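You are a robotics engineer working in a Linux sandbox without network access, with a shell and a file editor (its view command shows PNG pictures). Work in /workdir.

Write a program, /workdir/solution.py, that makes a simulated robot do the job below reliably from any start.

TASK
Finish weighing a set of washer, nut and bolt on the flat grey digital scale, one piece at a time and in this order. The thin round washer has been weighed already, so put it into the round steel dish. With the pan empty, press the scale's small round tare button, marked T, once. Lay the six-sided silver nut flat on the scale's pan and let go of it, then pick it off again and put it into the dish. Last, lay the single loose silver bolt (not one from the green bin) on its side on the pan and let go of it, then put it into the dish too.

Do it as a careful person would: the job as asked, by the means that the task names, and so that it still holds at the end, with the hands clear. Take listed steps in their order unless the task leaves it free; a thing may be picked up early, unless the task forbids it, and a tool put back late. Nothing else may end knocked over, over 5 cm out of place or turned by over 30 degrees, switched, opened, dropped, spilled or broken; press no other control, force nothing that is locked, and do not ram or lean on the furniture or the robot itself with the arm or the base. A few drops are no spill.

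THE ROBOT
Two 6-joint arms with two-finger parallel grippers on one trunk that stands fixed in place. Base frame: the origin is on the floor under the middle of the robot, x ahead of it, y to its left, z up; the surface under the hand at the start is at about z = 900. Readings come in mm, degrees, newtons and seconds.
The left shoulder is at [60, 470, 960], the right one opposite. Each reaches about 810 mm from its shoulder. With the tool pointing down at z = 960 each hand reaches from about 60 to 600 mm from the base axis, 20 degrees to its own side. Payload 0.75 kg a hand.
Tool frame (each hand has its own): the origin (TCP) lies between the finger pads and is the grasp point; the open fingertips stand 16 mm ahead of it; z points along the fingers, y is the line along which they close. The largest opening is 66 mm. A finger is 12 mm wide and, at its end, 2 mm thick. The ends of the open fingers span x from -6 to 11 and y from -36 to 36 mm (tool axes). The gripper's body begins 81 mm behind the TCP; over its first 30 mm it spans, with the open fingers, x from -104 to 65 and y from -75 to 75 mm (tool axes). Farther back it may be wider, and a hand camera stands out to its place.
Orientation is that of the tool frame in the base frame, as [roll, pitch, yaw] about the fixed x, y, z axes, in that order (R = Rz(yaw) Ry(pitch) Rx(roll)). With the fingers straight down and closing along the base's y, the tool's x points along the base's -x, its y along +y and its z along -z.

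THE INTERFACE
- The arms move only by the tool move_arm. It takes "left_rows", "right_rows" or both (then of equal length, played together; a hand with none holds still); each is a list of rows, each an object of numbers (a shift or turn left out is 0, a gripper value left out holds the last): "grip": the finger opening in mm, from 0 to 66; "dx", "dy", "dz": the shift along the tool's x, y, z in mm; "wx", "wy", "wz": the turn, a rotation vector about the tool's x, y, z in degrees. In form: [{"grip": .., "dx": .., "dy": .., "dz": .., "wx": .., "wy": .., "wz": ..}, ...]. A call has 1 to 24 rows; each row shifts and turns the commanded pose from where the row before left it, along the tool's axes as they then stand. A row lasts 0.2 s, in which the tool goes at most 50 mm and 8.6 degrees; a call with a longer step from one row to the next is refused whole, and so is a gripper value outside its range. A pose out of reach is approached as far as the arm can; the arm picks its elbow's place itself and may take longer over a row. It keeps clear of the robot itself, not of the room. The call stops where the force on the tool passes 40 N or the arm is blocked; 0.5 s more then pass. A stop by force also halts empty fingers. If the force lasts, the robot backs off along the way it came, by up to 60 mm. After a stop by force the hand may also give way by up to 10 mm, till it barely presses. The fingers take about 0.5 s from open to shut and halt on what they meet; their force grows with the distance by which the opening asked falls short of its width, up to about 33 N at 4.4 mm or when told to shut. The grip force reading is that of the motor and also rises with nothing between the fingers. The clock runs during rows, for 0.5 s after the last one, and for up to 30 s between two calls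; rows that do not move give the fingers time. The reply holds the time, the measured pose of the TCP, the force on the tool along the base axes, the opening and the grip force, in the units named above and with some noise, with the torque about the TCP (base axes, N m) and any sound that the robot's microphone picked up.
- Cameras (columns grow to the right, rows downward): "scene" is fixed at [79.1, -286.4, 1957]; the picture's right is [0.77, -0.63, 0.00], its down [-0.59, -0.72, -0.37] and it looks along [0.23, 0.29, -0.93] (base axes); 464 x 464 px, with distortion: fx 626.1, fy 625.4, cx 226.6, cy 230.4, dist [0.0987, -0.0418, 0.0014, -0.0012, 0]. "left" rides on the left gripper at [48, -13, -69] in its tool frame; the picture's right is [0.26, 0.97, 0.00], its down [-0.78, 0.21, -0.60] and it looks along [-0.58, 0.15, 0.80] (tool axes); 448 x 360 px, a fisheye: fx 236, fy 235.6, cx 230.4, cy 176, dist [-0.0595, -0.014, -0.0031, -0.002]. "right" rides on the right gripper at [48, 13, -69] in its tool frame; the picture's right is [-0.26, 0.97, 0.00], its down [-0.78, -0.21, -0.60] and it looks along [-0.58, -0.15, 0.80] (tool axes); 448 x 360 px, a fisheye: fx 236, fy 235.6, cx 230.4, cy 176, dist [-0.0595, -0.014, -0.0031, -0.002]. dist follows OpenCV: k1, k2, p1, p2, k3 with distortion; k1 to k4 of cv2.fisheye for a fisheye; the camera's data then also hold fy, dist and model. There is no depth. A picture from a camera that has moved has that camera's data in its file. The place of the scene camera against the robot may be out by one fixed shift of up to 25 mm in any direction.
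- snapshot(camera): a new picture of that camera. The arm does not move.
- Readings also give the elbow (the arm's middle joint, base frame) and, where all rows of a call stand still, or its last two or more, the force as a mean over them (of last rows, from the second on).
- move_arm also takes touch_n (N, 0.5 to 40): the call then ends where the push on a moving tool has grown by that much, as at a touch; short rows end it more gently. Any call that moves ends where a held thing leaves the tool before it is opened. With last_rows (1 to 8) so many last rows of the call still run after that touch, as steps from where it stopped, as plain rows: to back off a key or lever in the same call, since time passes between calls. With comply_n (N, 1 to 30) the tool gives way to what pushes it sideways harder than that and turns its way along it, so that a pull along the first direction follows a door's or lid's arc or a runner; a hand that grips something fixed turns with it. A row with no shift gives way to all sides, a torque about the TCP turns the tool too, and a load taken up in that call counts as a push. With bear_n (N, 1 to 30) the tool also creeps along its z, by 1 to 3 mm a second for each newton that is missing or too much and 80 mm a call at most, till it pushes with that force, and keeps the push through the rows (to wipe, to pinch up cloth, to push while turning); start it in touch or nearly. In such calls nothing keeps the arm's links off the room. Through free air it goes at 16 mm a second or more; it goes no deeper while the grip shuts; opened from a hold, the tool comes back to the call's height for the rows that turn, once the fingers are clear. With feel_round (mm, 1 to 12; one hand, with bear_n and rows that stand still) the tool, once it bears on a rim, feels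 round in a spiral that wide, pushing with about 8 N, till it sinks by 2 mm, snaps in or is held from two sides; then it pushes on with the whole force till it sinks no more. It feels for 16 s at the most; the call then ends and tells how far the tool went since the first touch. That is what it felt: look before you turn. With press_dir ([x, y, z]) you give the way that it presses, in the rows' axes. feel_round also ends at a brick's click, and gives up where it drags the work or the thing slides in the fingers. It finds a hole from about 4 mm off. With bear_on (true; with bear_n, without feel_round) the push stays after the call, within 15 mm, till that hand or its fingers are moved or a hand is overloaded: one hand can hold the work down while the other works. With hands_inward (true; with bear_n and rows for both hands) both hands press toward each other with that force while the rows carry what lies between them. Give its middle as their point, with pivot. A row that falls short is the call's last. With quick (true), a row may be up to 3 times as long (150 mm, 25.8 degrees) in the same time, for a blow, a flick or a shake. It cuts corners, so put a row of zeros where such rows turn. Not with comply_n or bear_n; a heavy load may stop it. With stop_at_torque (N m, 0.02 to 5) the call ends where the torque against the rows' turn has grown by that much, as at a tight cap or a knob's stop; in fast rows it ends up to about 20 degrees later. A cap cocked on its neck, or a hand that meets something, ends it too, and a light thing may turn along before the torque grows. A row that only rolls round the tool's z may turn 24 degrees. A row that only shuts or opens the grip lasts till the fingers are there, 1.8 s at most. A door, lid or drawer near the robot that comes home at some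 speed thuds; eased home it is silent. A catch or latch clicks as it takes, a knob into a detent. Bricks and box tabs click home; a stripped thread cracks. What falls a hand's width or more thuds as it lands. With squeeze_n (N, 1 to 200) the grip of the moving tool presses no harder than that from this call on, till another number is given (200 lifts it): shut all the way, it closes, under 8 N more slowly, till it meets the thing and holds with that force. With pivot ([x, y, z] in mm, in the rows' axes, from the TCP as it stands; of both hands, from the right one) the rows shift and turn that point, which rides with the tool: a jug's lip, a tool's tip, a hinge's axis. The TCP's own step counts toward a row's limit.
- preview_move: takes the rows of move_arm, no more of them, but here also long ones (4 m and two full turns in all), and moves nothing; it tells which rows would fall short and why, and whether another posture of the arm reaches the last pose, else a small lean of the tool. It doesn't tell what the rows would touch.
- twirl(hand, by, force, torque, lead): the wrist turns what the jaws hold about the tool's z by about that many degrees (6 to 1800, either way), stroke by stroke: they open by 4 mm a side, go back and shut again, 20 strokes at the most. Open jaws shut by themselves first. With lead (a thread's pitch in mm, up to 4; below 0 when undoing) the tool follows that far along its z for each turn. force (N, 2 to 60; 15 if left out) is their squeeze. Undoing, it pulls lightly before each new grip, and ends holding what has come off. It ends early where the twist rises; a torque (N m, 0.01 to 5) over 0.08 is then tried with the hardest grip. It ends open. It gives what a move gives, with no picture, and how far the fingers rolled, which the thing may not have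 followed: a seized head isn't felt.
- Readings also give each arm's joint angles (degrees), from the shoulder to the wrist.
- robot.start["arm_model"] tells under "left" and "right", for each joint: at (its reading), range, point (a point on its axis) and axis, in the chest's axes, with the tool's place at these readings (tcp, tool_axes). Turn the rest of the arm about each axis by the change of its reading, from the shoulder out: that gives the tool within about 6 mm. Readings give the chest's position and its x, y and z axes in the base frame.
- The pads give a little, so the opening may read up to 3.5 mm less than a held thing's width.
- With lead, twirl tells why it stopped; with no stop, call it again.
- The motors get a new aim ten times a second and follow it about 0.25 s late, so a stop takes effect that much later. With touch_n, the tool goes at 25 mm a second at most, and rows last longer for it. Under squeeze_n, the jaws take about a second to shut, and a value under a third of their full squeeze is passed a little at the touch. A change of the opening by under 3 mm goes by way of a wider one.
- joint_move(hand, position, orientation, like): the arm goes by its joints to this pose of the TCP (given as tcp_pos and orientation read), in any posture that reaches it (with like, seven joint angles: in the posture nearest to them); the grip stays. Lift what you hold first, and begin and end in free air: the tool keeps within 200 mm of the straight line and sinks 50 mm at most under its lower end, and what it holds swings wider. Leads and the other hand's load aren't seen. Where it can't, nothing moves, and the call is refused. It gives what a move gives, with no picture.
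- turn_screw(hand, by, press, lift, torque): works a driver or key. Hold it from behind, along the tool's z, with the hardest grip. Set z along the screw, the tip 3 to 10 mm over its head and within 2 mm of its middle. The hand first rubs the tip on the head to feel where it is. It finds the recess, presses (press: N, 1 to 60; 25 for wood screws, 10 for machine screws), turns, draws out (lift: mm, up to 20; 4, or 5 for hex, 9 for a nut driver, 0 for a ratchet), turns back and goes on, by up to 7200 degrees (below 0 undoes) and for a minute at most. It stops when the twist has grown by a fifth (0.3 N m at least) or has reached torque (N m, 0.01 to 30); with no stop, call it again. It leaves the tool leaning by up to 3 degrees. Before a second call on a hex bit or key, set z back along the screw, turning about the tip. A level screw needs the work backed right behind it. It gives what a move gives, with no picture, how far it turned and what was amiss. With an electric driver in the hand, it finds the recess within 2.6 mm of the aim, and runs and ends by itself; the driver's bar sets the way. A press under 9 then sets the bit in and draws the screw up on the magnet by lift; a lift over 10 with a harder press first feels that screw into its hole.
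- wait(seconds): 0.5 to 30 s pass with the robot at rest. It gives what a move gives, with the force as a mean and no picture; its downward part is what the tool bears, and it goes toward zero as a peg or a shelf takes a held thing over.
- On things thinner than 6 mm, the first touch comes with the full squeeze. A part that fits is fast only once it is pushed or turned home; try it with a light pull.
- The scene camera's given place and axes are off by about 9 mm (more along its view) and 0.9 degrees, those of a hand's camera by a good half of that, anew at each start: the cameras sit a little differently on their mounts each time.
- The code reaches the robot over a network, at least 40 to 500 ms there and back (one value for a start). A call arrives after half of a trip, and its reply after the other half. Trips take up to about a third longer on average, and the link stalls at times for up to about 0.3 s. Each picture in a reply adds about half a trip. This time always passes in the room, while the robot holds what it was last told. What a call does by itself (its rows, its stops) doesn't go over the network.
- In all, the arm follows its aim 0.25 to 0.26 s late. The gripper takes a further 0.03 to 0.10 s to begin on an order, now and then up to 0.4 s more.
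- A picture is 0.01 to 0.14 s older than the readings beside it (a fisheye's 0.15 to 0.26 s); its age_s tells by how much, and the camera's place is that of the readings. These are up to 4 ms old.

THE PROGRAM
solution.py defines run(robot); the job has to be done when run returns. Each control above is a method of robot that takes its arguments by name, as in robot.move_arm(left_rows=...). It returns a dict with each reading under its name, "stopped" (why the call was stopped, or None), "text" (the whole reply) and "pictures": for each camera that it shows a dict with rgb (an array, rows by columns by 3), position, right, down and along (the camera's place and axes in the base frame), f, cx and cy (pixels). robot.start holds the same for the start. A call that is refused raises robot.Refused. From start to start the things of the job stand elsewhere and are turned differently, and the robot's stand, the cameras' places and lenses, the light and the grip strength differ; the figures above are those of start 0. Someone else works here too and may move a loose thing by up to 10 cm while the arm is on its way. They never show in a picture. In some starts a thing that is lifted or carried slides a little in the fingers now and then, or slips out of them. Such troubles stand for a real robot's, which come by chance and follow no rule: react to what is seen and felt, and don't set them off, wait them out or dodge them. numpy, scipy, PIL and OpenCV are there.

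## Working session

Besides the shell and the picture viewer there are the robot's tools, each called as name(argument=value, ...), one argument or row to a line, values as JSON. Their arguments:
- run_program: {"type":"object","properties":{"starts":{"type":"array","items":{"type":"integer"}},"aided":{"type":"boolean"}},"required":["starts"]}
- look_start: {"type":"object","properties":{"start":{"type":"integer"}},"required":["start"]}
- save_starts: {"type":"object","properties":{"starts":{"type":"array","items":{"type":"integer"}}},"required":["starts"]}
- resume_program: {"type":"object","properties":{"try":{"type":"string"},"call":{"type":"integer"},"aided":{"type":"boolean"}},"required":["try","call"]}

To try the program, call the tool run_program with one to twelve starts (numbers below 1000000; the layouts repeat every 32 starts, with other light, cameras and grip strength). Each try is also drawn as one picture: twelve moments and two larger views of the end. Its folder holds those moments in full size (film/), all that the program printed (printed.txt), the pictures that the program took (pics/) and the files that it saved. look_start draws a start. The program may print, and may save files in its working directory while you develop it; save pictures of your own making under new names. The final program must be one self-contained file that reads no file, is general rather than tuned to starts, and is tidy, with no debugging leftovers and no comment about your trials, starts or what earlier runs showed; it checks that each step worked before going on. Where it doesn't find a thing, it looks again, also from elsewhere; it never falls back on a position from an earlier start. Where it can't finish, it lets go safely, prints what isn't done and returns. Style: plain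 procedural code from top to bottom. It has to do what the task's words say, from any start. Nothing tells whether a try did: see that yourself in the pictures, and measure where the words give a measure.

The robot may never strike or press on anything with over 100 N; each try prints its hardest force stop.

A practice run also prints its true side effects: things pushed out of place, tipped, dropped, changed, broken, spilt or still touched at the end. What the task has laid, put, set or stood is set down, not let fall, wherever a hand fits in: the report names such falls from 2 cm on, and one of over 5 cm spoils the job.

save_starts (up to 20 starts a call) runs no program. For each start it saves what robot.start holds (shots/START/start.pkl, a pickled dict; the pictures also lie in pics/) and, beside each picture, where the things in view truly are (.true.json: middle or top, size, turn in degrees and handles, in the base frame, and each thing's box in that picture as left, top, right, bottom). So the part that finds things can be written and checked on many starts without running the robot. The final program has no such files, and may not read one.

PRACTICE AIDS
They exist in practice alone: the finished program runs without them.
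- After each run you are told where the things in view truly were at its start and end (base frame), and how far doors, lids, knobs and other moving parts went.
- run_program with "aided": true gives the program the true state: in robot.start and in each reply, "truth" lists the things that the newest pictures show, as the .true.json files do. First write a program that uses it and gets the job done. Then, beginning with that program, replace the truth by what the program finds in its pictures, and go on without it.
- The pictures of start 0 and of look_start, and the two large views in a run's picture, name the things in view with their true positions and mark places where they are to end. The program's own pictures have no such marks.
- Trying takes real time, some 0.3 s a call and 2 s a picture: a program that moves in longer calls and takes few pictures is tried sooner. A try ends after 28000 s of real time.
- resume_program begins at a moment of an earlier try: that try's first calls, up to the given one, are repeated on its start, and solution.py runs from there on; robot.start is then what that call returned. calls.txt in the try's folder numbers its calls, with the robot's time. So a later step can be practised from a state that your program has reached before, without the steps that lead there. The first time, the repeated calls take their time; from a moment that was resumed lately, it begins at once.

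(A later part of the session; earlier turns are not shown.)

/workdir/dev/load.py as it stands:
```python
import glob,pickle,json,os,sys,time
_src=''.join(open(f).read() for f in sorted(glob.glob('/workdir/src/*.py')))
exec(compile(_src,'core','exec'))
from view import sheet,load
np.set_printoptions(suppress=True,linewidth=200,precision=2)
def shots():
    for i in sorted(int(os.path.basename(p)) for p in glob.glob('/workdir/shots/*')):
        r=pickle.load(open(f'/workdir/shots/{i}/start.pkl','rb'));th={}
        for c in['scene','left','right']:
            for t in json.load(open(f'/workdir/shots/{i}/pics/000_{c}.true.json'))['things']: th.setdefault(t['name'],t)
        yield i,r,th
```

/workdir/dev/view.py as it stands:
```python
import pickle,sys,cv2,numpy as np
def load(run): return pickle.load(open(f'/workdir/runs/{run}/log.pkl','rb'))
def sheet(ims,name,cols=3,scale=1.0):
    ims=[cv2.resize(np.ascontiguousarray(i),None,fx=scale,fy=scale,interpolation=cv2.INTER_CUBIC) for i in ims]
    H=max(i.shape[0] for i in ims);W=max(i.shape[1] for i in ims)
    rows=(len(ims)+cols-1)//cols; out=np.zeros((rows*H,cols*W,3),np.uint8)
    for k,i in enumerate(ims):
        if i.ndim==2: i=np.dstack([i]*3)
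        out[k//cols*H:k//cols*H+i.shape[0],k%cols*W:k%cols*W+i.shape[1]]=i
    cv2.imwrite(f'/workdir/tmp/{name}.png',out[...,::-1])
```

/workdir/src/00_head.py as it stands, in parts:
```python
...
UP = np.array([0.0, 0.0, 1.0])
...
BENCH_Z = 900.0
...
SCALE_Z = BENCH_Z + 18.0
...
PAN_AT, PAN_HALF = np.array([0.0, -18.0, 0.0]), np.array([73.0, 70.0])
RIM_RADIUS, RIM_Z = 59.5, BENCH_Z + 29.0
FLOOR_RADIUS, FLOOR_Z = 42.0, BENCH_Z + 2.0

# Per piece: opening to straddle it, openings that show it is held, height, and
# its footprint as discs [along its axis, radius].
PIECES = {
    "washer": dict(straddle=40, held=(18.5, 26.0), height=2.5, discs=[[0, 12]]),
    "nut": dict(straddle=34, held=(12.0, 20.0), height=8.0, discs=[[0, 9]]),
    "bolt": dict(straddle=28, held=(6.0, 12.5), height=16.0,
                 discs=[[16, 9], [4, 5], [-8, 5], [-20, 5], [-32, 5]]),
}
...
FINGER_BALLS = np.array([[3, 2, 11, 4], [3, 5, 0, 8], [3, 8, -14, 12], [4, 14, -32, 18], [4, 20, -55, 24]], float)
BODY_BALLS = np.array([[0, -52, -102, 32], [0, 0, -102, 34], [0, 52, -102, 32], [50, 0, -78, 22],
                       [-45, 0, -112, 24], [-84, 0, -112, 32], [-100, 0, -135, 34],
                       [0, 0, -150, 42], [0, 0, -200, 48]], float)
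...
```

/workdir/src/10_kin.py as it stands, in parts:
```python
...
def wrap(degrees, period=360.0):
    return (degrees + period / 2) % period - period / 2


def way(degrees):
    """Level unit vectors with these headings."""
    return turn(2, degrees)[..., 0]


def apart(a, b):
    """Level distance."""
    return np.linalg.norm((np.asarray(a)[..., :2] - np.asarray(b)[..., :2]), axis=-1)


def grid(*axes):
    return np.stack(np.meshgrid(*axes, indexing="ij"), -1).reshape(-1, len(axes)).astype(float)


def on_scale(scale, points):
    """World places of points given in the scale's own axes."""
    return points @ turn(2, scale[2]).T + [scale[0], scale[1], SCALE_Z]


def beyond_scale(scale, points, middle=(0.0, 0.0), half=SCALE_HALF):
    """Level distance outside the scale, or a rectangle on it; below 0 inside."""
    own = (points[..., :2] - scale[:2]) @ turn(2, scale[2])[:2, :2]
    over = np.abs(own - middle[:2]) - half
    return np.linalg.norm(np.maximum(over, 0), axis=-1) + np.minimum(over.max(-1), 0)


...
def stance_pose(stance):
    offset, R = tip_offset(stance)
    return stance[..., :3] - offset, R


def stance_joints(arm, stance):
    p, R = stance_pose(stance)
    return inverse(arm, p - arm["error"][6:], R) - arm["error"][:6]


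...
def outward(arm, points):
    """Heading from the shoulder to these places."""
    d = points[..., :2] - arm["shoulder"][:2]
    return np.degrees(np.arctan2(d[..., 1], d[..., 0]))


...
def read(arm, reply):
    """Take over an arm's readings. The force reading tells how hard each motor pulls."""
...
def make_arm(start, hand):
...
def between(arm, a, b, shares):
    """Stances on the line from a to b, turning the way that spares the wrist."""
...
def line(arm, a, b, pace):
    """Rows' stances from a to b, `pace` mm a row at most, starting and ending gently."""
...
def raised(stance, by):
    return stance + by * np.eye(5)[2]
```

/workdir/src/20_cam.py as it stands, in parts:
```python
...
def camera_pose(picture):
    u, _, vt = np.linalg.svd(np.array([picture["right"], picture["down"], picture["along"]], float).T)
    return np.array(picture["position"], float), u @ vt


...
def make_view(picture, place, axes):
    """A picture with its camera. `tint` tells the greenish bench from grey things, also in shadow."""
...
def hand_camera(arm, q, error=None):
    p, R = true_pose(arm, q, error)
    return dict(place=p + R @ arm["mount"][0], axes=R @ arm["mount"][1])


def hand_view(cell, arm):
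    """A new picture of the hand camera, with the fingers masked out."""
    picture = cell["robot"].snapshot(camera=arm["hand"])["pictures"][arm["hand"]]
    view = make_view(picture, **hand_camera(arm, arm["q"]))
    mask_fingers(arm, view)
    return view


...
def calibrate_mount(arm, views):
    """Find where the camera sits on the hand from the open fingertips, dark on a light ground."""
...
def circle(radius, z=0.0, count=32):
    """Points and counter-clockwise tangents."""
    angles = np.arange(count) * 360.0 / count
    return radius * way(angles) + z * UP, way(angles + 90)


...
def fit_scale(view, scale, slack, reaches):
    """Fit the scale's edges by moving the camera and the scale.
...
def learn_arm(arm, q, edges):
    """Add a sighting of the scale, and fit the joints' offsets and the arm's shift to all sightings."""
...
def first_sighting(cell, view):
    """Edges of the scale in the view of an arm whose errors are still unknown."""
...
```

```bash
cd /workdir/dev; cat > t1.py <<'E'
from load import *
for run in ['004_start0','004_start5']:
    L=load(run)
    ims=[]
    for tag,r,k in L:
        if tag in('left','right'):
            ims.append(r['pictures'][tag]['rgb'])
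    print(run,len(ims))
    sheet(ims[::3][:12],run,4,0.8)
E
python3 t1.py; head -40 ../runs/004_start0/solution.py >/dev/null; sed -n '/^def run/,$p' ../runs/004_start0/solution.py
```

```text
004_start0 36
004_start5 22
def run(robot):
    r=robot.start; log('start',r,pics=True)
    S=np.array(truth(r,'digital scale')['centre'])
    park={'left':[330,400,1080],'right':[330,-400,1080]}
    for h in park:
        go(robot,h,park[h],frame(heading(h,park[h]),0))
    shot(robot,'scene','scene')
    rng=np.random.default_rng(1)
    for h in ['right','left']:
        m=model(r,h); q=np.array(LAST['r'][h+'_joint angles'])[J]; sg=1 if h=='left' else -1
        todo=[(-70,0,1030,0,25,66),(-70,0,1030,0,25,40),(-70,0,1030,0,25,15),(-60,0,980,0,35,66),(-60,40*sg,1000,45,25,66),(-60,40*sg,1000,-45,25,66),
              (-90,70*sg,1030,0,0,66),(-90,70*sg,1030,60,0,66),(-90,70*sg,1030,-60,0,66),(-90,70*sg,1030,-120,0,66),(-110,90*sg,1030,-170,0,66),(-110,90*sg,1030,0,0,66),(-110,90*sg,1030,110,0,66),(-110,90*sg,1030,165,0,66),(-110,90*sg,1030,60,0,66),(-130,150*sg,1050,0,15,66),(-60,200*sg,1050,-40*sg,25,66),(-160,120*sg,980,20*sg,25,66)]
        for (dx,dy,z,dh,lean,g) in todo:
            p=np.array([S[0]+dx,S[1]+dy,z]); R=frame(heading(h,p)+dh,lean)
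            q1=ik(m,p,R,q)
            if q1[2]<22 or np.linalg.norm(fk(m,q1)[0]-p)>1 or (q1<m['rng'][:,0]+3).any() or (q1>m['rng'][:,1]-3).any(): print('skip',h,dx,dy,dh,q1.round()); continue
            q=q1
            r1=go(robot,h,p,R,grip=g); r1=LAST['r']=robot.wait(seconds=0.5)
            shot(robot,h,h)
        go(robot,h,park[h],frame(heading(h,park[h]),0))
    dump()
```

View /workdir/tmp/004_start0.png

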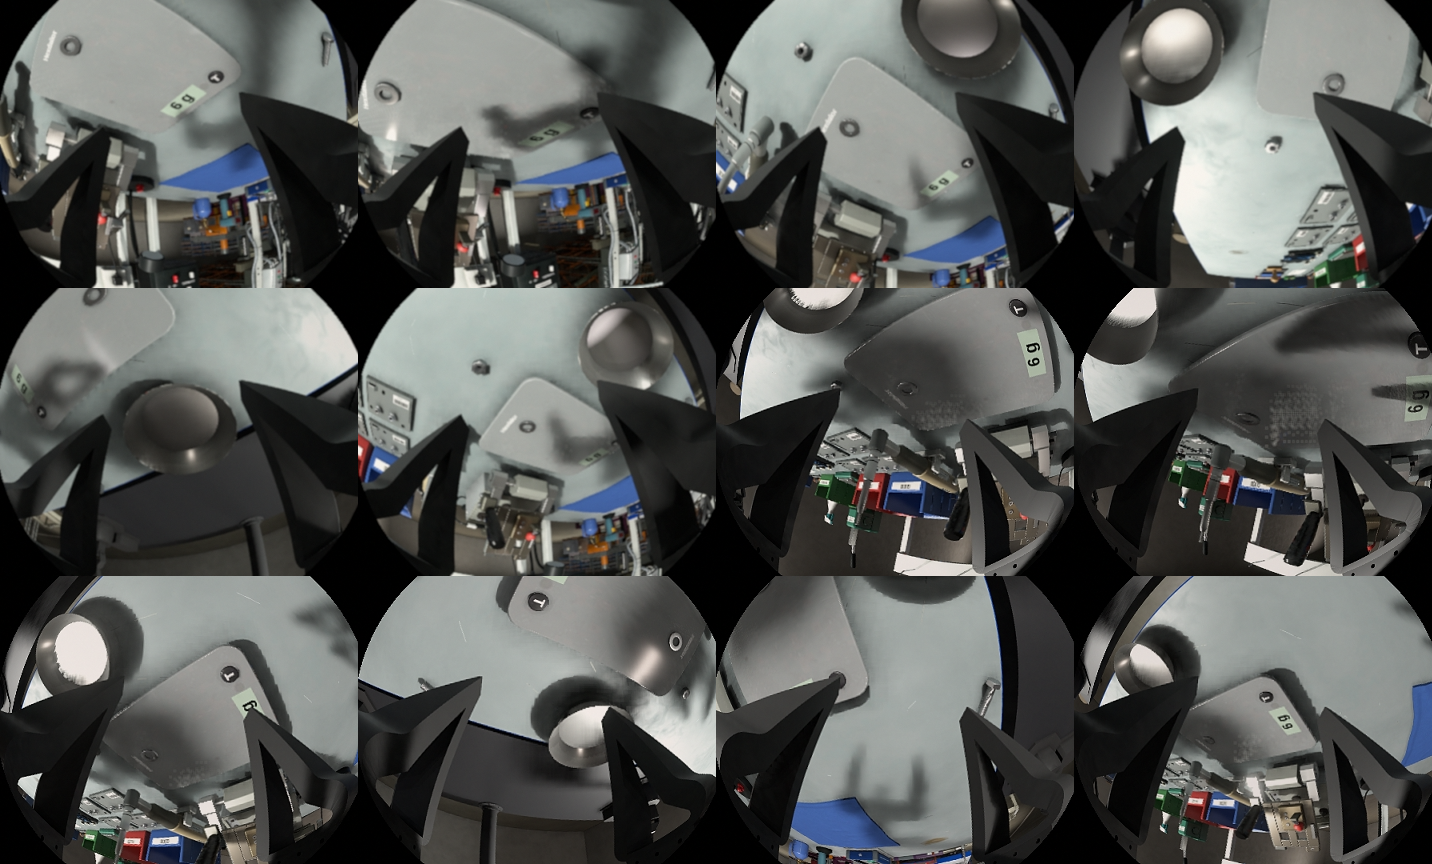

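```bash
cd /workdir/dev; cat > t2.py <<'E'
from load import *
class Fake:
    def snapshot(self,camera): return {'pictures':{camera:self.pic}}
def tr(L,n):
    for tag,r,k in L:
        for t in r.get('truth') or []:
            if t['name']==n: return t
for run in ['004_start0','004_start4','004_start5','004_start6']:
    L=load(run); start=L[0][1]
    S=tr(L,'digital scale'); cell=dict(robot=Fake(),scale=np.r_[S['centre'][:2],wrap(S['yaw']-180)].astype(float))
    ims=[]
    for hand in HANDS:
        arm=make_arm(start,hand)
        p=start['pictures'][hand]; ok=calibrate_mount(arm,[make_view(p,*camera_pose(p))])
        n=0
        for tag,r,k in L:
            if tag!=hand: continue
            read(arm,r); cell['robot'].pic=r['pictures'][hand]
            t0=time.time()
            if n==0:
                v=hand_view(cell,arm); e=first_sighting(cell,v); learn_arm(arm,arm['q'],e); v.update(hand_camera(arm,arm['q']))
                print(run,hand,ok,'first',len(e['uv']),arm['error'],round(time.time()-t0,1))
            else:
                b=len(arm['sightings']);v=hand_view(cell,arm)
                camera,_,e=fit_scale(v,cell['scale'],[8,2,0,0],(12,8,4,2))
                if len(e['uv'])>60: learn_arm(arm,arm['q'],e)
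                print('  ',n,len(e['uv']),(camera['place']-v['place']),np.degrees(Rotation.from_matrix(camera['axes']@v['axes'].T).as_rotvec()),arm['error'],round(time.time()-t0,1))
            n+=1
            if n in(1,6):
                im=r['pictures'][hand]['rgb'].copy(); im[v['seen']==0]//=2; im[v['seen']==0,2]=120
                for u in e['uv']: cv2.circle(im,tuple(np.round(u).astype(int)),1,(255,0,0),-1)
                ims.append(im)
    sheet(ims,run,4,0.9)
E
python3 t2.py
```

```text
004_start0 left True first 150 [-0.05 -0.05 -0.13 -2.57 -1.12 -0.48  1.02  5.77 -2.59] 1.7
   1 138 [ 0.38  0.92 -0.24] [-0.24 -0.02 -0.08] [-0.03 -0.06 -0.14 -2.67 -1.19 -0.42  1.16  6.36 -2.79] 0.2
   2 135 [ 0.04 -0.33 -0.41] [ 0.05 -0.1   0.16] [-0.01 -0.06 -0.13 -2.57 -1.22 -0.48  0.72  5.94 -2.94] 0.2
   3 88 [-0.26  2.16  0.62] [-0.08 -0.34  0.35] [  1.51   0.4   -0.04  -3.66  -1.87   1.37 -10.5    1.77   1.94] 0.3
   4 147 [ 0.96 -2.1  -0.05] [0.54 0.24 0.66] [  1.79   0.02  -0.05  -3.81  -1.4    1.62 -10.87  -1.    -1.36] 0.2
   5 83 [-0.33 -0.77  0.88] [ 0.04 -0.17  0.28] [  1.98  -0.02  -0.17  -4.03  -1.31   1.87 -11.56  -1.54  -2.31] 0.3
   6 128 [-1.18 -1.97 -0.6 ] [ 0.6  -0.56  0.47] [ 1.65  0.09 -0.3  -3.92 -1.3   1.41 -9.39  0.76 -1.92] 0.2
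   7 155 [-0.24 -1.21 -0.65] [ 0.51 -0.04  0.04] [ 1.58  0.22 -0.55 -3.89 -1.18  1.38 -9.39  1.61 -2.14] 0.3
   8 145 [-0.53 -0.72 -0.21] [-0.04 -0.38  0.06] [ 1.49 -0.03  0.05 -3.81 -1.5   1.3  -8.27  0.91 -0.92] 0.3
   9 61 [-0.6  -0.87 -0.91] [-0.02 -0.11 -0.21] [ 1.57 -0.03  0.12 -3.83 -1.53  1.37 -8.86  0.17 -0.52] 0.3
   10 36 [-0.02  0.52 -0.78] [-0.37  0.02 -0.01] [ 1.57 -0.03  0.12 -3.83 -1.53  1.37 -8.86  0.17 -0.52] 0.2
   11 115 [-0.01 -1.43  0.3 ] [ 0.34 -0.12  0.14] [ 1.52  0.28 -0.06 -3.83 -1.53  1.24 -8.81  0.83  1.69] 0.3
   12 30 [ 0.75 -0.75 -0.03] [0.13 0.51 0.14] [ 1.52  0.28 -0.06 -3.83 -1.53  1.24 -8.81  0.83  1.69] 0.2
   13 84 [-1.17 -0.61 -0.92] [ 0.01 -0.28  0.08] [  1.73   0.15  -0.12  -3.84  -1.44   1.46 -10.26  -0.59  -0.33] 0.3
   14 144 [ 0.34  0.01 -0.26] [ 0.37  0.15 -0.03] [ 1.63 -0.25  0.18 -3.84 -1.39  1.39 -8.78 -0.64 -2.53] 0.3
   15 157 [ 1.54  0.47 -0.56] [-0.05 -0.3  -0.14] [ 1.47  0.33 -0.21 -3.83 -1.66  1.28 -9.19  2.59  0.41] 0.4
   16 131 [ 1.21 -0.26 -1.36] [-0.52 -0.43 -0.08] [ 1.43  0.52 -0.36 -4.31 -1.68  1.3  -7.38  5.05  1.78] 0.3
   17 123 [-0.56  2.02  0.99] [-0.04  0.26 -0.18] [ 1.32  0.3  -0.12 -4.39 -1.71  1.26 -5.71  5.47  1.17] 0.2
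004_start0 right True first 171 [ 0.38 -0.07 -0.15 -1.08 -1.11 -2.06 -3.91  0.55 -2.01] 1.6
   1 155 [-1.03 -0.07 -0.84] [ 0.09 -0.33 -0.04] [ 0.39 -0.07 -0.15 -1.18 -1.23 -2.04 -4.73  0.42 -2.37] 0.2
   2 124 [-0.13  1.11 -0.01] [-0.16 -0.02 -0.15] [ 0.39 -0.07 -0.15 -1.23 -1.14 -1.98 -4.66  1.19 -2.1 ] 0.2
   3 107 [ 0.18 -0.04 -0.15] [0.14 0.19 0.34] [ 1.05 -0.13 -0.2  -1.66 -0.95 -1.21 -0.01 -0.89 -3.02] 0.2
   4 114 [ 1.78 -2.31  1.29] [0.35 0.84 0.4 ] [ 0.83 -0.53 -0.03 -1.59 -0.52 -1.42 -0.32  2.69 -4.97] 0.1
   5 139 [-0.57 -1.15  0.38] [-0.05  0.11  0.19] [ 0.56 -0.13 -0.11 -1.49 -0.77 -1.75 -3.34  2.59 -1.53] 0.1
   6 157 [ 0.7  -0.99 -0.44] [0.27 0.   0.04] [ 0.68 -0.29  0.28 -1.45 -1.03 -1.61 -1.8   1.75 -0.83] 0.1
   7 130 [ 1.48 -0.79  0.21] [0.08 0.59 0.15] [ 0.58 -0.07 -0.16 -1.4  -0.8  -1.74 -3.    1.74 -1.15] 0.1
   8 112 [ 0.31 -0.91 -0.22] [-0.05 -0.09  0.12] [ 0.74  0.04 -0.16 -1.42 -0.86 -1.6  -1.93  0.39  0.04] 0.4
   9 27 [ 0.6  -0.14 -0.93] [-0.44  0.02 -0.05] [ 0.74  0.04 -0.16 -1.42 -0.86 -1.6  -1.93  0.39  0.04] 0.1
   10 18 [ 0.27 -0.16  0.35] [-0.11  0.06 -0.36] [ 0.74  0.04 -0.16 -1.42 -0.86 -1.6  -1.93  0.39  0.04] 0.1
   11 153 [ 0.28 -1.73 -2.38] [ 0.63 -0.27  0.12] [ 0.77  0.15 -0.29 -1.39 -0.93 -1.54 -1.97 -0.59  0.27] 0.3
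   12 97 [0.97 1.15 1.05] [-0.5   0.54  0.03] [ 0.69 -0.03 -0.06 -1.46 -0.86 -1.6  -2.35  1.14  0.06] 0.3
   13 30 [-0.04 -0.61  0.11] [-0.09 -0.03 -0.03] [ 0.69 -0.03 -0.06 -1.46 -0.86 -1.6  -2.35  1.14  0.06] 0.1
   14 96 [ 0.84 -0.24 -0.22] [0.13 0.35 0.11] [ 0.59 -0.13 -0.01 -1.42 -0.82 -1.7  -2.76  2.04 -0.7 ] 0.4
   15 136 [ 2.23 -1.84  0.9 ] [0.43 0.24 0.42] [ 0.63  0.42 -0.49 -1.35 -0.96 -1.72 -3.71 -0.47  1.54] 0.4
   16 166 [-0.2  -0.72 -3.6 ] [ 0.57 -0.03  0.22] [ 0.64  0.1  -0.53 -1.37 -0.63 -1.71 -2.95  0.62 -1.45] 0.4
   17 99 [ 1.71 -3.45  3.98] [0.23 0.69 1.02] [ 0.63  0.4  -0.74 -1.51 -0.7  -1.74 -4.26  0.42  0.08] 0.6
004_start4 left True first 138 [ 0.78 -0.22 -0.34 -3.66 -1.97 -7.14 -7.    4.11 -1.76] 3.1
   1 137 [-0.02  0.46 -1.01] [ 0.04 -0.16 -0.2 ] [ 0.76 -0.2  -0.32 -3.56 -2.01 -7.   -7.26  4.18 -2.15] 0.3
   2 127 [-0.17  0.46 -1.3 ] [ 0.1  -0.22 -0.01] [ 0.72 -0.16 -0.34 -3.43 -2.08 -7.   -7.52  4.74 -2.54] 0.3
   3 79 [-0.62 -1.58  2.43] [0.09 0.18 0.43] [ 0.86  0.25 -0.83 -3.57 -1.98 -7.02 -9.26  4.84  0.23] 0.3
   4 159 [0.17 0.28 0.02] [ 0.08  0.33 -0.34] [  1.15   0.36  -0.92  -3.8   -2.1   -6.49 -11.64   4.32   0.06] 0.4
   5 76 [ 0.71  0.52 -0.11] [-0.22  0.23  0.06] [  1.09   0.24  -0.83  -3.85  -2.13  -6.52 -10.82   4.82  -0.76] 0.3
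   6 35 [1.76 1.73 1.52] [0.54 0.81 0.11] [  1.09   0.24  -0.83  -3.85  -2.13  -6.52 -10.82   4.82  -0.76] 0.2
   7 154 [-0.61  2.22 -0.74] [-0.3  -0.04  0.45] [  0.95   1.15  -1.84  -3.74  -2.08  -6.93 -11.78   8.08   2.81] 0.3
   8 67 [-2.49 -2.66 -0.59] [ 1.27 -0.82  0.21] [  0.9    1.31  -1.86  -3.71  -2.15  -7.07 -11.73   8.57   4.71] 0.3
   9 64 [-2.67 -2.27 -0.09] [ 0.78 -1.07  0.21] [  0.94   1.18  -1.72  -3.65  -2.16  -7.08 -12.02   7.8    4.17] 0.3
   10 144 [-0.99  1.08 -0.65] [-0.26 -0.14 -0.11] [  1.02   1.07  -1.9   -3.63  -2.03  -6.89 -13.04   7.6    1.65] 0.5
   11 164 [ 0.24  1.96 -1.27] [-0.1   0.25 -0.46] [  0.9    0.31  -1.35  -3.59  -1.71  -7.02 -10.45   5.96  -2.7 ] 0.3
   12 116 [-1.6  -0.44 -2.4 ] [-0.13 -0.18  0.74] [  0.89   0.4   -1.23  -3.45  -2.09  -6.97 -11.51   6.68  -1.91] 0.3
   13 119 [3.32 0.75 0.2 ] [-0.22  0.56 -0.13] [  0.84   0.31  -1.24  -3.52  -1.92  -6.99 -10.23   6.71  -2.81] 0.3
004_start4 right True first 175 [-0.18  0.16  0.2  -2.28  0.84  0.21 -1.57  4.42 -0.37] 2.9
   1 150 [-0.38  0.44 -0.1 ] [ 0.04 -0.05 -0.11] [-0.18  0.16  0.2  -2.32  0.8   0.27 -1.88  4.55 -0.51] 0.3
   2 123 [0.13 0.   0.49] [-0.12  0.    0.04] [-0.22  0.15  0.2  -2.29  0.84  0.16 -1.9   4.78 -0.28] 0.3
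   3 125 [-0.21  2.26  0.25] [-0.27  0.39  0.11] [ 0.88  0.11  0.32 -3.12  1.2   1.68  5.01  2.69  0.22] 0.3
   4 127 [ 1.14 -0.47  1.22] [0.07 0.55 0.24] [ 0.73 -0.12  0.38 -3.05  1.42  1.51  4.68  4.39 -1.05] 0.4
   5 127 [-0.01  0.94  0.02] [-0.35 -0.22 -0.1 ] [ 0.8  -0.2   0.37 -3.15  1.6   1.56  5.42  4.62 -1.54] 0.4
   6 128 [-0.5  -0.34 -1.11] [ 0.2  -0.28 -0.18] [ 0.88 -0.34  0.6  -3.15  1.44  1.7   6.27  4.28 -1.45] 0.3
   7 141 [1.02 0.41 0.57] [-0.06  0.43 -0.02] [ 0.75 -0.17  0.41 -3.12  1.51  1.61  5.04  4.83 -1.  ] 0.3
   8 114 [0.9  3.76 1.21] [-1.02  0.2  -0.21] [ 0.92 -0.    0.4  -3.15  1.45  1.76  5.94  3.6   0.65] 0.3
   9 28 [ 0.46  0.43 -0.84] [-0.31  0.   -0.43] [ 0.92 -0.    0.4  -3.15  1.45  1.76  5.94  3.6   0.65] 0.2
   10 32 [0.56 0.31 1.32] [-0.11  0.07 -0.08] [ 0.92 -0.    0.4  -3.15  1.45  1.76  5.94  3.6   0.65] 0.2
   11 142 [-0.46 -0.59 -2.23] [ 0.35 -0.39 -0.04] [ 0.92  0.09  0.23 -3.15  1.45  1.79  5.46  3.02  0.34] 0.5
   12 107 [3.57 3.11 4.52] [-1.22  1.08  0.21] [ 0.9  -0.02  0.38 -3.19  1.5   1.78  5.71  3.92  0.4 ] 0.4
   13 32 [ 0.21 -0.23  0.73] [-0.07 -0.01 -0.02] [ 0.9  -0.02  0.38 -3.19  1.5   1.78  5.71  3.92  0.4 ] 0.2
   14 128 [0.85 0.01 0.5 ] [0.02 0.41 0.08] [ 0.8  -0.13  0.45 -3.13  1.49  1.64  5.36  4.49 -0.29] 0.4
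   15 115 [ 1.16 -1.04  0.67] [ 0.24 -0.01  0.24] [ 0.83  0.45 -0.13 -3.12  1.45  1.64  3.78  2.14  1.35] 0.4
   16 135 [ 1.06  0.3  -1.18] [0.54 0.27 0.14] [ 0.98  0.42 -0.15 -2.88  1.72  1.77  6.32  1.37  1.9 ] 0.6
   17 96 [-0.57 -2.38  2.08] [-0.06  0.12  0.7 ] [ 0.97  0.58 -0.19 -2.96  1.63  1.73  5.6   1.35  2.95] 0.4
004_start5 left True first 62 [ -0.16  -0.22  -0.37   1.7   -1.87  -0.57 -14.6   -7.29  -1.3 ] 2.6
   1 156 [ 3.93  2.43 -0.  ] [ 0.02 -0.38  0.02] [-1.41 -0.03 -0.46  2.54 -2.12 -2.   -4.57  0.58 -0.43] 0.2
   2 116 [ 0.39  4.75 -3.57] [-0.5  -0.68 -0.61] [-1.26 -0.27 -0.41  2.79 -2.51 -1.57 -7.42  1.01 -5.4 ] 0.3
   3 89 [1.18 0.46 5.93] [-0.06  1.26 -0.07] [-1.17 -0.05 -0.55  2.83 -2.37 -1.67 -8.3  -0.17 -3.32] 0.2
004_start5 right True first 186 [ -0.35   0.01   0.08   4.17   0.85   2.12   9.37 -11.79   2.19] 2.0
   1 164 [ 0.01 -0.13  0.9 ] [-0.12  0.16 -0.02] [ -0.36   0.01   0.07   4.09   0.98   2.18   9.28 -11.2    2.67] 0.2
   2 127 [-0.04 -0.28 -0.02] [0.01 0.   0.05] [ -0.36   0.01   0.07   4.06   0.97   2.18   9.14 -11.2    2.63] 0.2
   3 116 [0.39 1.02 0.39] [-0.06  0.48  0.16] [ 0.02  0.    0.07  3.52  1.3   2.87 11.33 -9.91  2.99] 0.2
   4 137 [ 0.19 -0.85 -0.44] [0.86 0.07 0.26] [-0.84 -0.56  0.33  4.    1.65  1.84  8.53 -3.76  0.3 ] 0.3
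   5 130 [-0.2  -1.87 -0.18] [0.09 0.19 0.34] [-1.19 -0.33  0.16  4.11  1.63  1.34  5.74 -2.78  0.98] 0.3
   6 123 [ 0.05 -2.07 -1.91] [ 0.29 -0.31  0.26] [-0.99 -0.22 -0.    4.11  1.61  1.52  6.41 -4.94  0.86] 0.3
   7 150 [ 1.02 -1.07 -0.02] [0.26 0.27 0.01] [-0.98 -0.25  0.07  4.15  1.55  1.56  6.66 -5.16  1.07] 0.3
   8 129 [2.09 2.42 1.03] [-0.72  0.67 -0.06] [-0.96 -0.09 -0.27  4.09  1.71  1.54  5.92 -5.87  0.3 ] 0.3
   9 22 [ 0.32  0.02 -1.13] [ 0.64  0.12 -0.05] [-0.96 -0.09 -0.27  4.09  1.71  1.54  5.92 -5.87  0.3 ] 0.2
   10 27 [0.48 0.52 0.2 ] [-0.08  0.19 -0.1 ] [-0.96 -0.09 -0.27  4.09  1.71  1.54  5.92 -5.87  0.3 ] 0.1
   11 132 [ 0.47 -1.87 -2.45] [ 0.5  -0.17  0.26] [-0.99 -0.15 -0.19  4.1   1.69  1.52  6.   -5.42  0.2 ] 0.4
   12 111 [ 3.41 -0.18  2.99] [-0.14  1.02  0.09] [-0.99 -0.05 -0.2   4.18  1.59  1.52  5.92 -6.08  1.13] 0.3
   13 38 [ 0.06 -0.1   1.02] [-0.01 -0.01 -0.01] [-0.99 -0.05 -0.2   4.18  1.59  1.52  5.92 -6.08  1.13] 0.1
   14 131 [ 1.55 -0.81  0.48] [0.19 0.47 0.04] [-0.97 -0.09 -0.13  4.23  1.56  1.54  6.29 -6.22  1.28] 0.3
   15 103 [ 1.46 -1.52 -0.6 ] [0.25 0.22 0.38] [-0.97 -0.28  0.09  4.19  1.58  1.52  7.06 -5.16  0.98] 0.2
   16 113 [ 1.11 -2.07 -2.11] [0.36 0.3  0.21] [-1.12 -0.46  0.04  4.    1.62  1.43  5.43 -3.62 -1.22] 0.3
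   17 70 [3.63 1.17 0.71] [-0.87  0.17  0.26] [-1.12 -0.19  0.04  3.98  1.59  1.42  5.36 -3.38  1.36] 0.3
004_start6 left True first 143 [-0.22 -0.03 -0.12 -1.18 -1.18  0.85  0.48  3.5  -3.01] 2.3
   1 136 [-0.44  1.22 -1.18] [-0.21 -0.26 -0.27] [-0.25 -0.01 -0.14 -1.18 -1.33  1.01  0.08  4.58 -3.67] 0.2
   2 113 [-0.02  0.29  0.42] [-0.07  0.16 -0.03] [-0.33 -0.01 -0.15 -1.19 -1.31  0.93  0.69  5.11 -3.56] 0.2
   3 69 [0.89 1.41 0.53] [-0.32  0.22  0.14] [ 0.04  0.   -0.19 -1.76 -1.42  1.45 -0.7   5.35 -3.62] 0.3
   4 132 [-1.02 -1.3   0.2 ] [ 0.45 -0.11  0.37] [ 0.57 -0.13 -0.19 -1.76 -1.1   1.82 -4.75  0.72 -4.18] 0.3
   5 53 [ 0.26  0.36 -0.85] [-0.25 -0.08  0.18] [ 0.57 -0.13 -0.19 -1.76 -1.1   1.82 -4.75  0.72 -4.18] 0.3
   6 132 [ 0.02 -1.37  0.29] [ 0.13 -0.03  0.18] [ 0.66 -0.21  0.29 -1.76 -1.37  1.78 -4.88 -0.95 -1.96] 0.3
   7 133 [-0.07  0.2   0.14] [ 0.03 -0.09  0.03] [ 0.52 -0.09  0.26 -1.7  -1.41  1.6  -4.21 -0.01 -0.79] 0.3
   8 134 [ 0.41 -0.47 -0.18] [ 0.04  0.27 -0.06] [ 0.64  0.03  0.13 -1.77 -1.26  1.71 -4.82 -0.86 -0.01] 0.3
   9 58 [ 0.84 -1.56 -0.1 ] [ 0.57  0.24 -0.27] [ 0.64  0.03  0.13 -1.77 -1.26  1.71 -4.82 -0.86 -0.01] 0.2
   10 45 [ 0.75 -1.39  0.77] [0.5  0.26 0.27] [ 0.64  0.03  0.13 -1.77 -1.26  1.71 -4.82 -0.86 -0.01] 0.2
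   11 110 [-0.54  0.37 -0.8 ] [-0.14 -0.2   0.21] [ 0.61 -0.02  0.12 -1.77 -1.32  1.66 -4.81 -0.27 -0.89] 0.3
   12 40 [-0.97  0.17  3.38] [-0.42  0.02  0.05] [ 0.61 -0.02  0.12 -1.77 -1.32  1.66 -4.81 -0.27 -0.89] 0.2
   13 72 [ 2.54 -1.08  0.52] [0.55 0.87 0.04] [ 0.45  0.01  0.17 -1.77 -1.34  1.55 -3.54  0.68  0.04] 0.3
   14 139 [-0.72  0.78 -1.53] [-0.11 -0.45 -0.21] [ 0.41  0.05  0.1  -1.71 -1.33  1.57 -3.58  0.95 -0.06] 0.4
   15 132 [ 0.07  1.77 -2.18] [-0.7  -0.29 -0.13] [ 0.45  0.26 -0.18 -1.79 -1.48  1.63 -4.71  2.59 -0.16] 0.6
   16 99 [ 0.75 -0.03  0.53] [-0.41  0.31  0.15] [ 0.42  0.29 -0.24 -2.14 -1.37  1.63 -3.01  3.7   0.51] 0.5
   17 120 [-1.32  3.01  3.71] [-0.44  0.82 -0.27] [ 0.35  0.16 -0.14 -2.2  -1.4   1.57 -2.08  4.18 -0.2 ] 0.4
004_start6 right True first 139 [ 0.23  0.01 -0.05 -0.23 -0.76 -1.35 -0.85 -1.79 -2.47] 1.9
   1 136 [ 0.15 -0.02 -0.25] [-0.01 -0.06  0.2 ] [ 0.25  0.02 -0.04 -0.26 -0.76 -1.42 -0.75 -1.51 -2.45] 0.2
   2 101 [0.21 0.92 0.42] [-0.23  0.1  -0.05] [ 0.24  0.02 -0.04 -0.3  -0.69 -1.39 -0.73 -1.01 -2.25] 0.2
   3 108 [0.05 1.21 1.06] [-0.28  0.39  0.04] [ 0.64 -0.01 -0.01 -0.65 -0.38 -0.8   2.39 -0.68 -1.8 ] 0.3
   4 106 [ 1.61 -1.78  1.28] [-0.17  0.5   0.25] [ 1.04  0.03 -0.13 -0.85 -0.24 -0.38  5.18 -2.68 -1.89] 0.2
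   5 129 [-1.14 -0.63 -0.6 ] [-0.11 -0.13  0.27] [ 0.63  0.33 -0.18 -0.75 -0.53 -0.91  1.02 -1.65  0.27] 0.3
   6 141 [0.67 1.32 1.59] [ 0.05  0.36 -0.34] [ 0.47 -0.1   0.63 -0.67 -0.86 -0.96  1.24  0.94  1.03] 0.3
   7 136 [1.29 0.39 0.92] [-0.42  0.43 -0.09] [ 0.61  0.12  0.04 -0.71 -0.63 -0.81  1.38 -1.31 -0.55] 0.3
   8 113 [0.43 0.01 0.82] [ 0.22 -0.07  0.01] [ 0.67  0.    0.61 -0.66 -0.95 -0.68  2.71 -0.87  1.99] 0.3
   9 28 [0.35 1.9  0.72] [-0.54 -0.33 -0.2 ] [ 0.67  0.    0.61 -0.66 -0.95 -0.68  2.71 -0.87  1.99] 0.2
   10 27 [ 1.35 -0.33 -0.01] [-0.22  0.17 -0.3 ] [ 0.67  0.    0.61 -0.66 -0.95 -0.68  2.71 -0.87  1.99] 0.2
   11 138 [-0.4   0.26  0.05] [ 0.15  0.14 -0.13] [ 0.48 -0.08  0.6  -0.66 -0.89 -0.83  1.26  0.57  1.  ] 0.4
   12 101 [4.73 1.89 3.5 ] [-1.11  1.41  0.07] [ 0.64 -0.3   0.61 -0.76 -0.67 -0.66  2.84  0.33 -1.21] 0.4
   13 34 [ 0.63 -0.25  0.44] [-0.09 -0.11 -0.17] [ 0.64 -0.3   0.61 -0.76 -0.67 -0.66  2.84  0.33 -1.21] 0.2
   14 114 [ 1.04 -0.13  0.65] [-0.16  0.34  0.29] [ 0.61 -0.4   0.61 -0.71 -0.64 -0.78  2.76  0.29 -2.27] 0.3
   15 144 [ 1.37 -0.57  2.64] [0.3  0.43 0.32] [ 0.51  0.24 -0.04 -0.66 -0.68 -0.91  0.45 -1.21 -0.19] 0.3
   16 131 [-0.79  0.41 -1.9 ] [0.21 0.01 0.09] [ 0.51  0.02 -0.08 -0.75 -0.37 -0.86  0.79  0.19 -2.15] 0.4
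   17 73 [-1.64 -2.1   3.29] [-0.5   0.23  0.75] [ 0.53  0.14 -0.   -0.78 -0.5  -0.9   0.72  0.11 -0.55] 0.5
```

```bash
cd /workdir; python3 - <<'E'
import re
s=open('src/00_head.py').read()
s=s.replace('''discs=[[16, 9], [4, 5], [-8, 5], [-20, 5], [-32, 5]]),''','''discs=[[24, 10], [12, 5], [0, 5], [-12, 5], [-24, 5]]),''')
s=s.replace('''"washer": dict(straddle=40,''','''"washer": dict(period=0, straddle=40,''').replace('''"nut": dict(straddle=34,''','''"nut": dict(period=60, straddle=34,''').replace('''"bolt": dict(straddle=28,''','''"bolt": dict(period=180, straddle=28,''')
s=s.replace('''

# Per piece''','''
CARRY_Z = RIM_Z + 14.0

# Per piece''')
open('src/00_head.py','w').write(s)
E
cat > src/40_plan.py <<'E'


# ---------------------------------------------------------------- planning

def footprint(name, pose):
    """Middles and radii of the discs that a piece at [x, y, z, yaw] covers."""
    along, radii = np.array(PIECES[name]["discs"], float).T
    return pose[..., None, :3] + along[:, None] * way(pose[..., 3])[..., None, :], radii


def shortfall(gap, margin):
    """A cost that starts where a gap falls below the margin and is steep from touching on."""
    return (np.maximum(1 - gap / margin, 0) ** 2 * 6 + np.clip(-gap * 4, 0, 40)).sum(-1)


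def strain(arm, stances):
    """Cost of coming near the end of the reach or of a joint's range."""
    q = stance_joints(arm, stances)
    over = np.stack([42 - q[:, 2], q[:, 2] - 140, np.abs(q[:, 3]) - 75, 35 - q[:, 4], q[:, 4] - 108,
                     np.abs(q[:, 5]) - 140], -1)
    return ((np.maximum(over, 0) / [12, 6, 14, 10, 6, 12]) ** 4).sum(-1)


def hazard(cell, arm, stances, opening, skip=None):
    """Cost of stances, for strained joints and for the gripper's nearness to things."""
    finger = FINGER_BALLS + [0, opening / 2, 0, 0]
    balls = np.vstack([finger, finger * [1, -1, 1, 1], BODY_BALLS])
    p, R = stance_pose(stances)
    spots, radii = p[:, None] + balls[:, :3] @ np.swapaxes(R, 1, 2), balls[:, 3]
    is_body = np.arange(len(balls)) >= 2 * len(finger)
    margin, z = np.where(is_body, 14.0, 7.0), spots[..., 2]

    def gap_to(beside, top):
        return np.hypot(np.maximum(beside, 0), np.maximum(z - top, 0)) - radii

    cost = strain(arm, stances) + shortfall(np.where(is_body, z - BENCH_Z - radii, 99), margin)
    may_hit = is_body | (stances[:, 2:3] < SCALE_Z - 4)
    cost += shortfall(np.where(may_hit, gap_to(beyond_scale(cell["scale"], spots), SCALE_Z + 2), 99), margin)
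    wall = complex(RIM_RADIUS - FLOOR_RADIUS, RIM_Z - FLOOR_Z)
    from_foot = apart(spots, cell["dish"]) - FLOOR_RADIUS + 1j * (z - FLOOR_Z)
    cost += shortfall(np.abs(from_foot - np.clip((from_foot / wall).real, 0, 1) * wall) - radii - 1, margin)
    for name, pose in cell["pieces"].items():
        if name != skip:
            middles, sizes = footprint(name, pose)
            beside = (apart(spots[..., None, :], middles) - sizes).min(-1)
            cost += 0.3 * shortfall(gap_to(beside, pose[2] + PIECES[name]["height"]), margin / 2)
    return cost + clutter_cost(cell, spots, radii)


def grasps(name, pose):
    """Stances that straddle a piece."""
    period = PIECES[name]["period"] or 15
    turns = grid(pose[3] + np.arange(0, 360, period), LEANS)
    return np.c_[np.tile(pose[:3], (len(turns), 1)), turns]


def berths(cell, name, goal):
    """Places [x, y, z, yaw] for a piece on the pan or in the dish, and their costs."""
    headings = np.arange(-135, 136, 15)
    if goal == "pan":
        poses = grid(np.arange(-54, 55, 18), np.arange(-48, 49, 16), [0], headings)
        cost = (apart(poses, 0 * UP) / 32) ** 2
        poses[:, :3] = on_scale(cell["scale"], poses[:, :3] + PAN_AT)
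        middles, radii = footprint(name, poses)
        fits = (beyond_scale(cell["scale"], middles, PAN_AT, PAN_HALF) + radii).max(1) < -9
    else:
        poses = grid(np.arange(-24, 25, 6), np.arange(-24, 25, 6), [FLOOR_Z], headings)
        cost = (name != "bolt") * (1 - apart(poses, 0 * UP) / 24)
        poses[:, :2] += cell["dish"][:2]
        middles, radii = footprint(name, poses)
        fits = (apart(middles, cell["dish"]) + radii).max(1) < FLOOR_RADIUS - 3
    for other, pose in cell["pieces"].items():
        if other != name and apart(pose, poses[0]) < 150:
            others, sizes = footprint(other, pose)
            gap = (apart(middles[:, :, None], others) - radii[:, None] - sizes).min((1, 2))
            cost = cost + 0.3 * shortfall(gap[:, None], 5.0) + (name == "nut") * np.clip(gap, 0, 30) / 15
    return poses[fits], cost[fits]


def awkward(arm, stances):
    """A mild preference for upright fingers that point away from the shoulder."""
    return (wrap(stances[:, 3] - outward(arm, stances)) / 60) ** 2 + (stances[:, 4] / 30) ** 2


def plan_landing(cell, arm, name, goal, lean):
    """The best stance with this lean in which to set a piece down, and its cost."""
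    poses, cost = berths(cell, name, goal)
    stances = np.c_[poses, np.full(len(poses), lean)]
    cost = cost + awkward(arm, stances)
    best = np.argsort(cost + strain(arm, stances))[:400]
    stances, cost = stances[best], cost[best]
    cost += hazard(cell, arm, stances, PIECES[name]["straddle"] - 6, name) + strain(arm, raised(stances, 40))
    return stances[cost.argmin()], cost.min()


def plan_transfer(cell, name, goal):
    """Choose the arm and the grasp that suit both the piece's place and its goal."""
    stances = grasps(name, cell["pieces"][name])
    options = []
    for arm in cell["arms"]:
        landing = np.array([plan_landing(cell, arm, name, goal, lean)[1] for lean in LEANS])
        tilting = ((stances[:, 4:] - LEANS) / PIECES[name]["tilt"]) ** 2
        cost = (hazard(cell, arm, stances, PIECES[name]["straddle"], name) + awkward(arm, stances)
                + hazard(cell, arm, backed(stances, 55), 66.0, name) + (landing + tilting).min(1)
                + (2.0 if arm["parked"] else 0.0))
        for failed in cell["failed"]:
            cost += 4.0 * (np.abs(wrap(stances[:, 3:] - failed[3:])).sum(1) + apart(stances, failed) < 25)
        options.append((cost.min(), arm, stances[cost.argmin()]))
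    return min(options, key=lambda option: option[0])


def plan_route(cell, arm, a, b, opening):
    """Stops from stance a to stance b: straight, or by way of a point off that line."""
    middle = between(arm, a, b, [0.5])[0]
    detours = [np.zeros(5)] + [np.r_[reach * way(heading)[:2], 0, 0, 0]
                               for reach in (50, 110) for heading in range(0, 360, 45)]
    best = np.inf, None
    for detour in detours:
        via = middle + detour
        via[3] += outward(arm, via) - outward(arm, middle)
        path = np.vstack([between(arm, *leg, np.linspace(0, 1, 12)) for leg in ((a, via), (via, b))])
        cost = hazard(cell, arm, path, opening, arm["holds"]).mean() + (apart(a, via) + apart(via, b)) / 100
        if arm["holds"] and min(apart(a, cell["dish"]), apart(b, cell["dish"])) > RIM_RADIUS:
            cost += 3.0 * (apart(path, cell["dish"]).min() < RIM_RADIUS + 15)
        if cost < best[0] - 0.1:
            best = cost, [via, b] if detour.any() else [b]
    return best[1]
E
cat >> src/10_kin.py <<'E'


def backed(stance, by):
    """The stance `by` higher, and drawn back so that the hand camera keeps the place in view."""
    back = np.array(stance, float)
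    back[..., :3] += by * (UP - 0.6 * np.tan(np.radians(stance[..., 4:])) * way(stance[..., 3]))
    return back
E
python3 - <<'E'
s=open('/workdir/src/00_head.py').read()
s=s.replace('period=0, ','period=0, tilt=12, ').replace('period=60, ','period=60, tilt=3, ').replace('period=180, ','period=180, tilt=5, ')
s=s.replace('CARRY_Z = RIM_Z + 14.0\n','CARRY_Z = RIM_Z + 14.0\nLEANS = np.arange(5.0, 46.0, 5.0)\n')
open('/workdir/src/00_head.py','w').write(s)
E
cd dev; cat > t3.py <<'E'
from load import *
ims=[]
for i,r,th in shots():
    if i>=12: break
    p=r['pictures']['scene']; ims.append(p['rgb'])
sheet(ims,'scenes',4,0.9)
E
python3 t3.py
```

```text
(no output)
```

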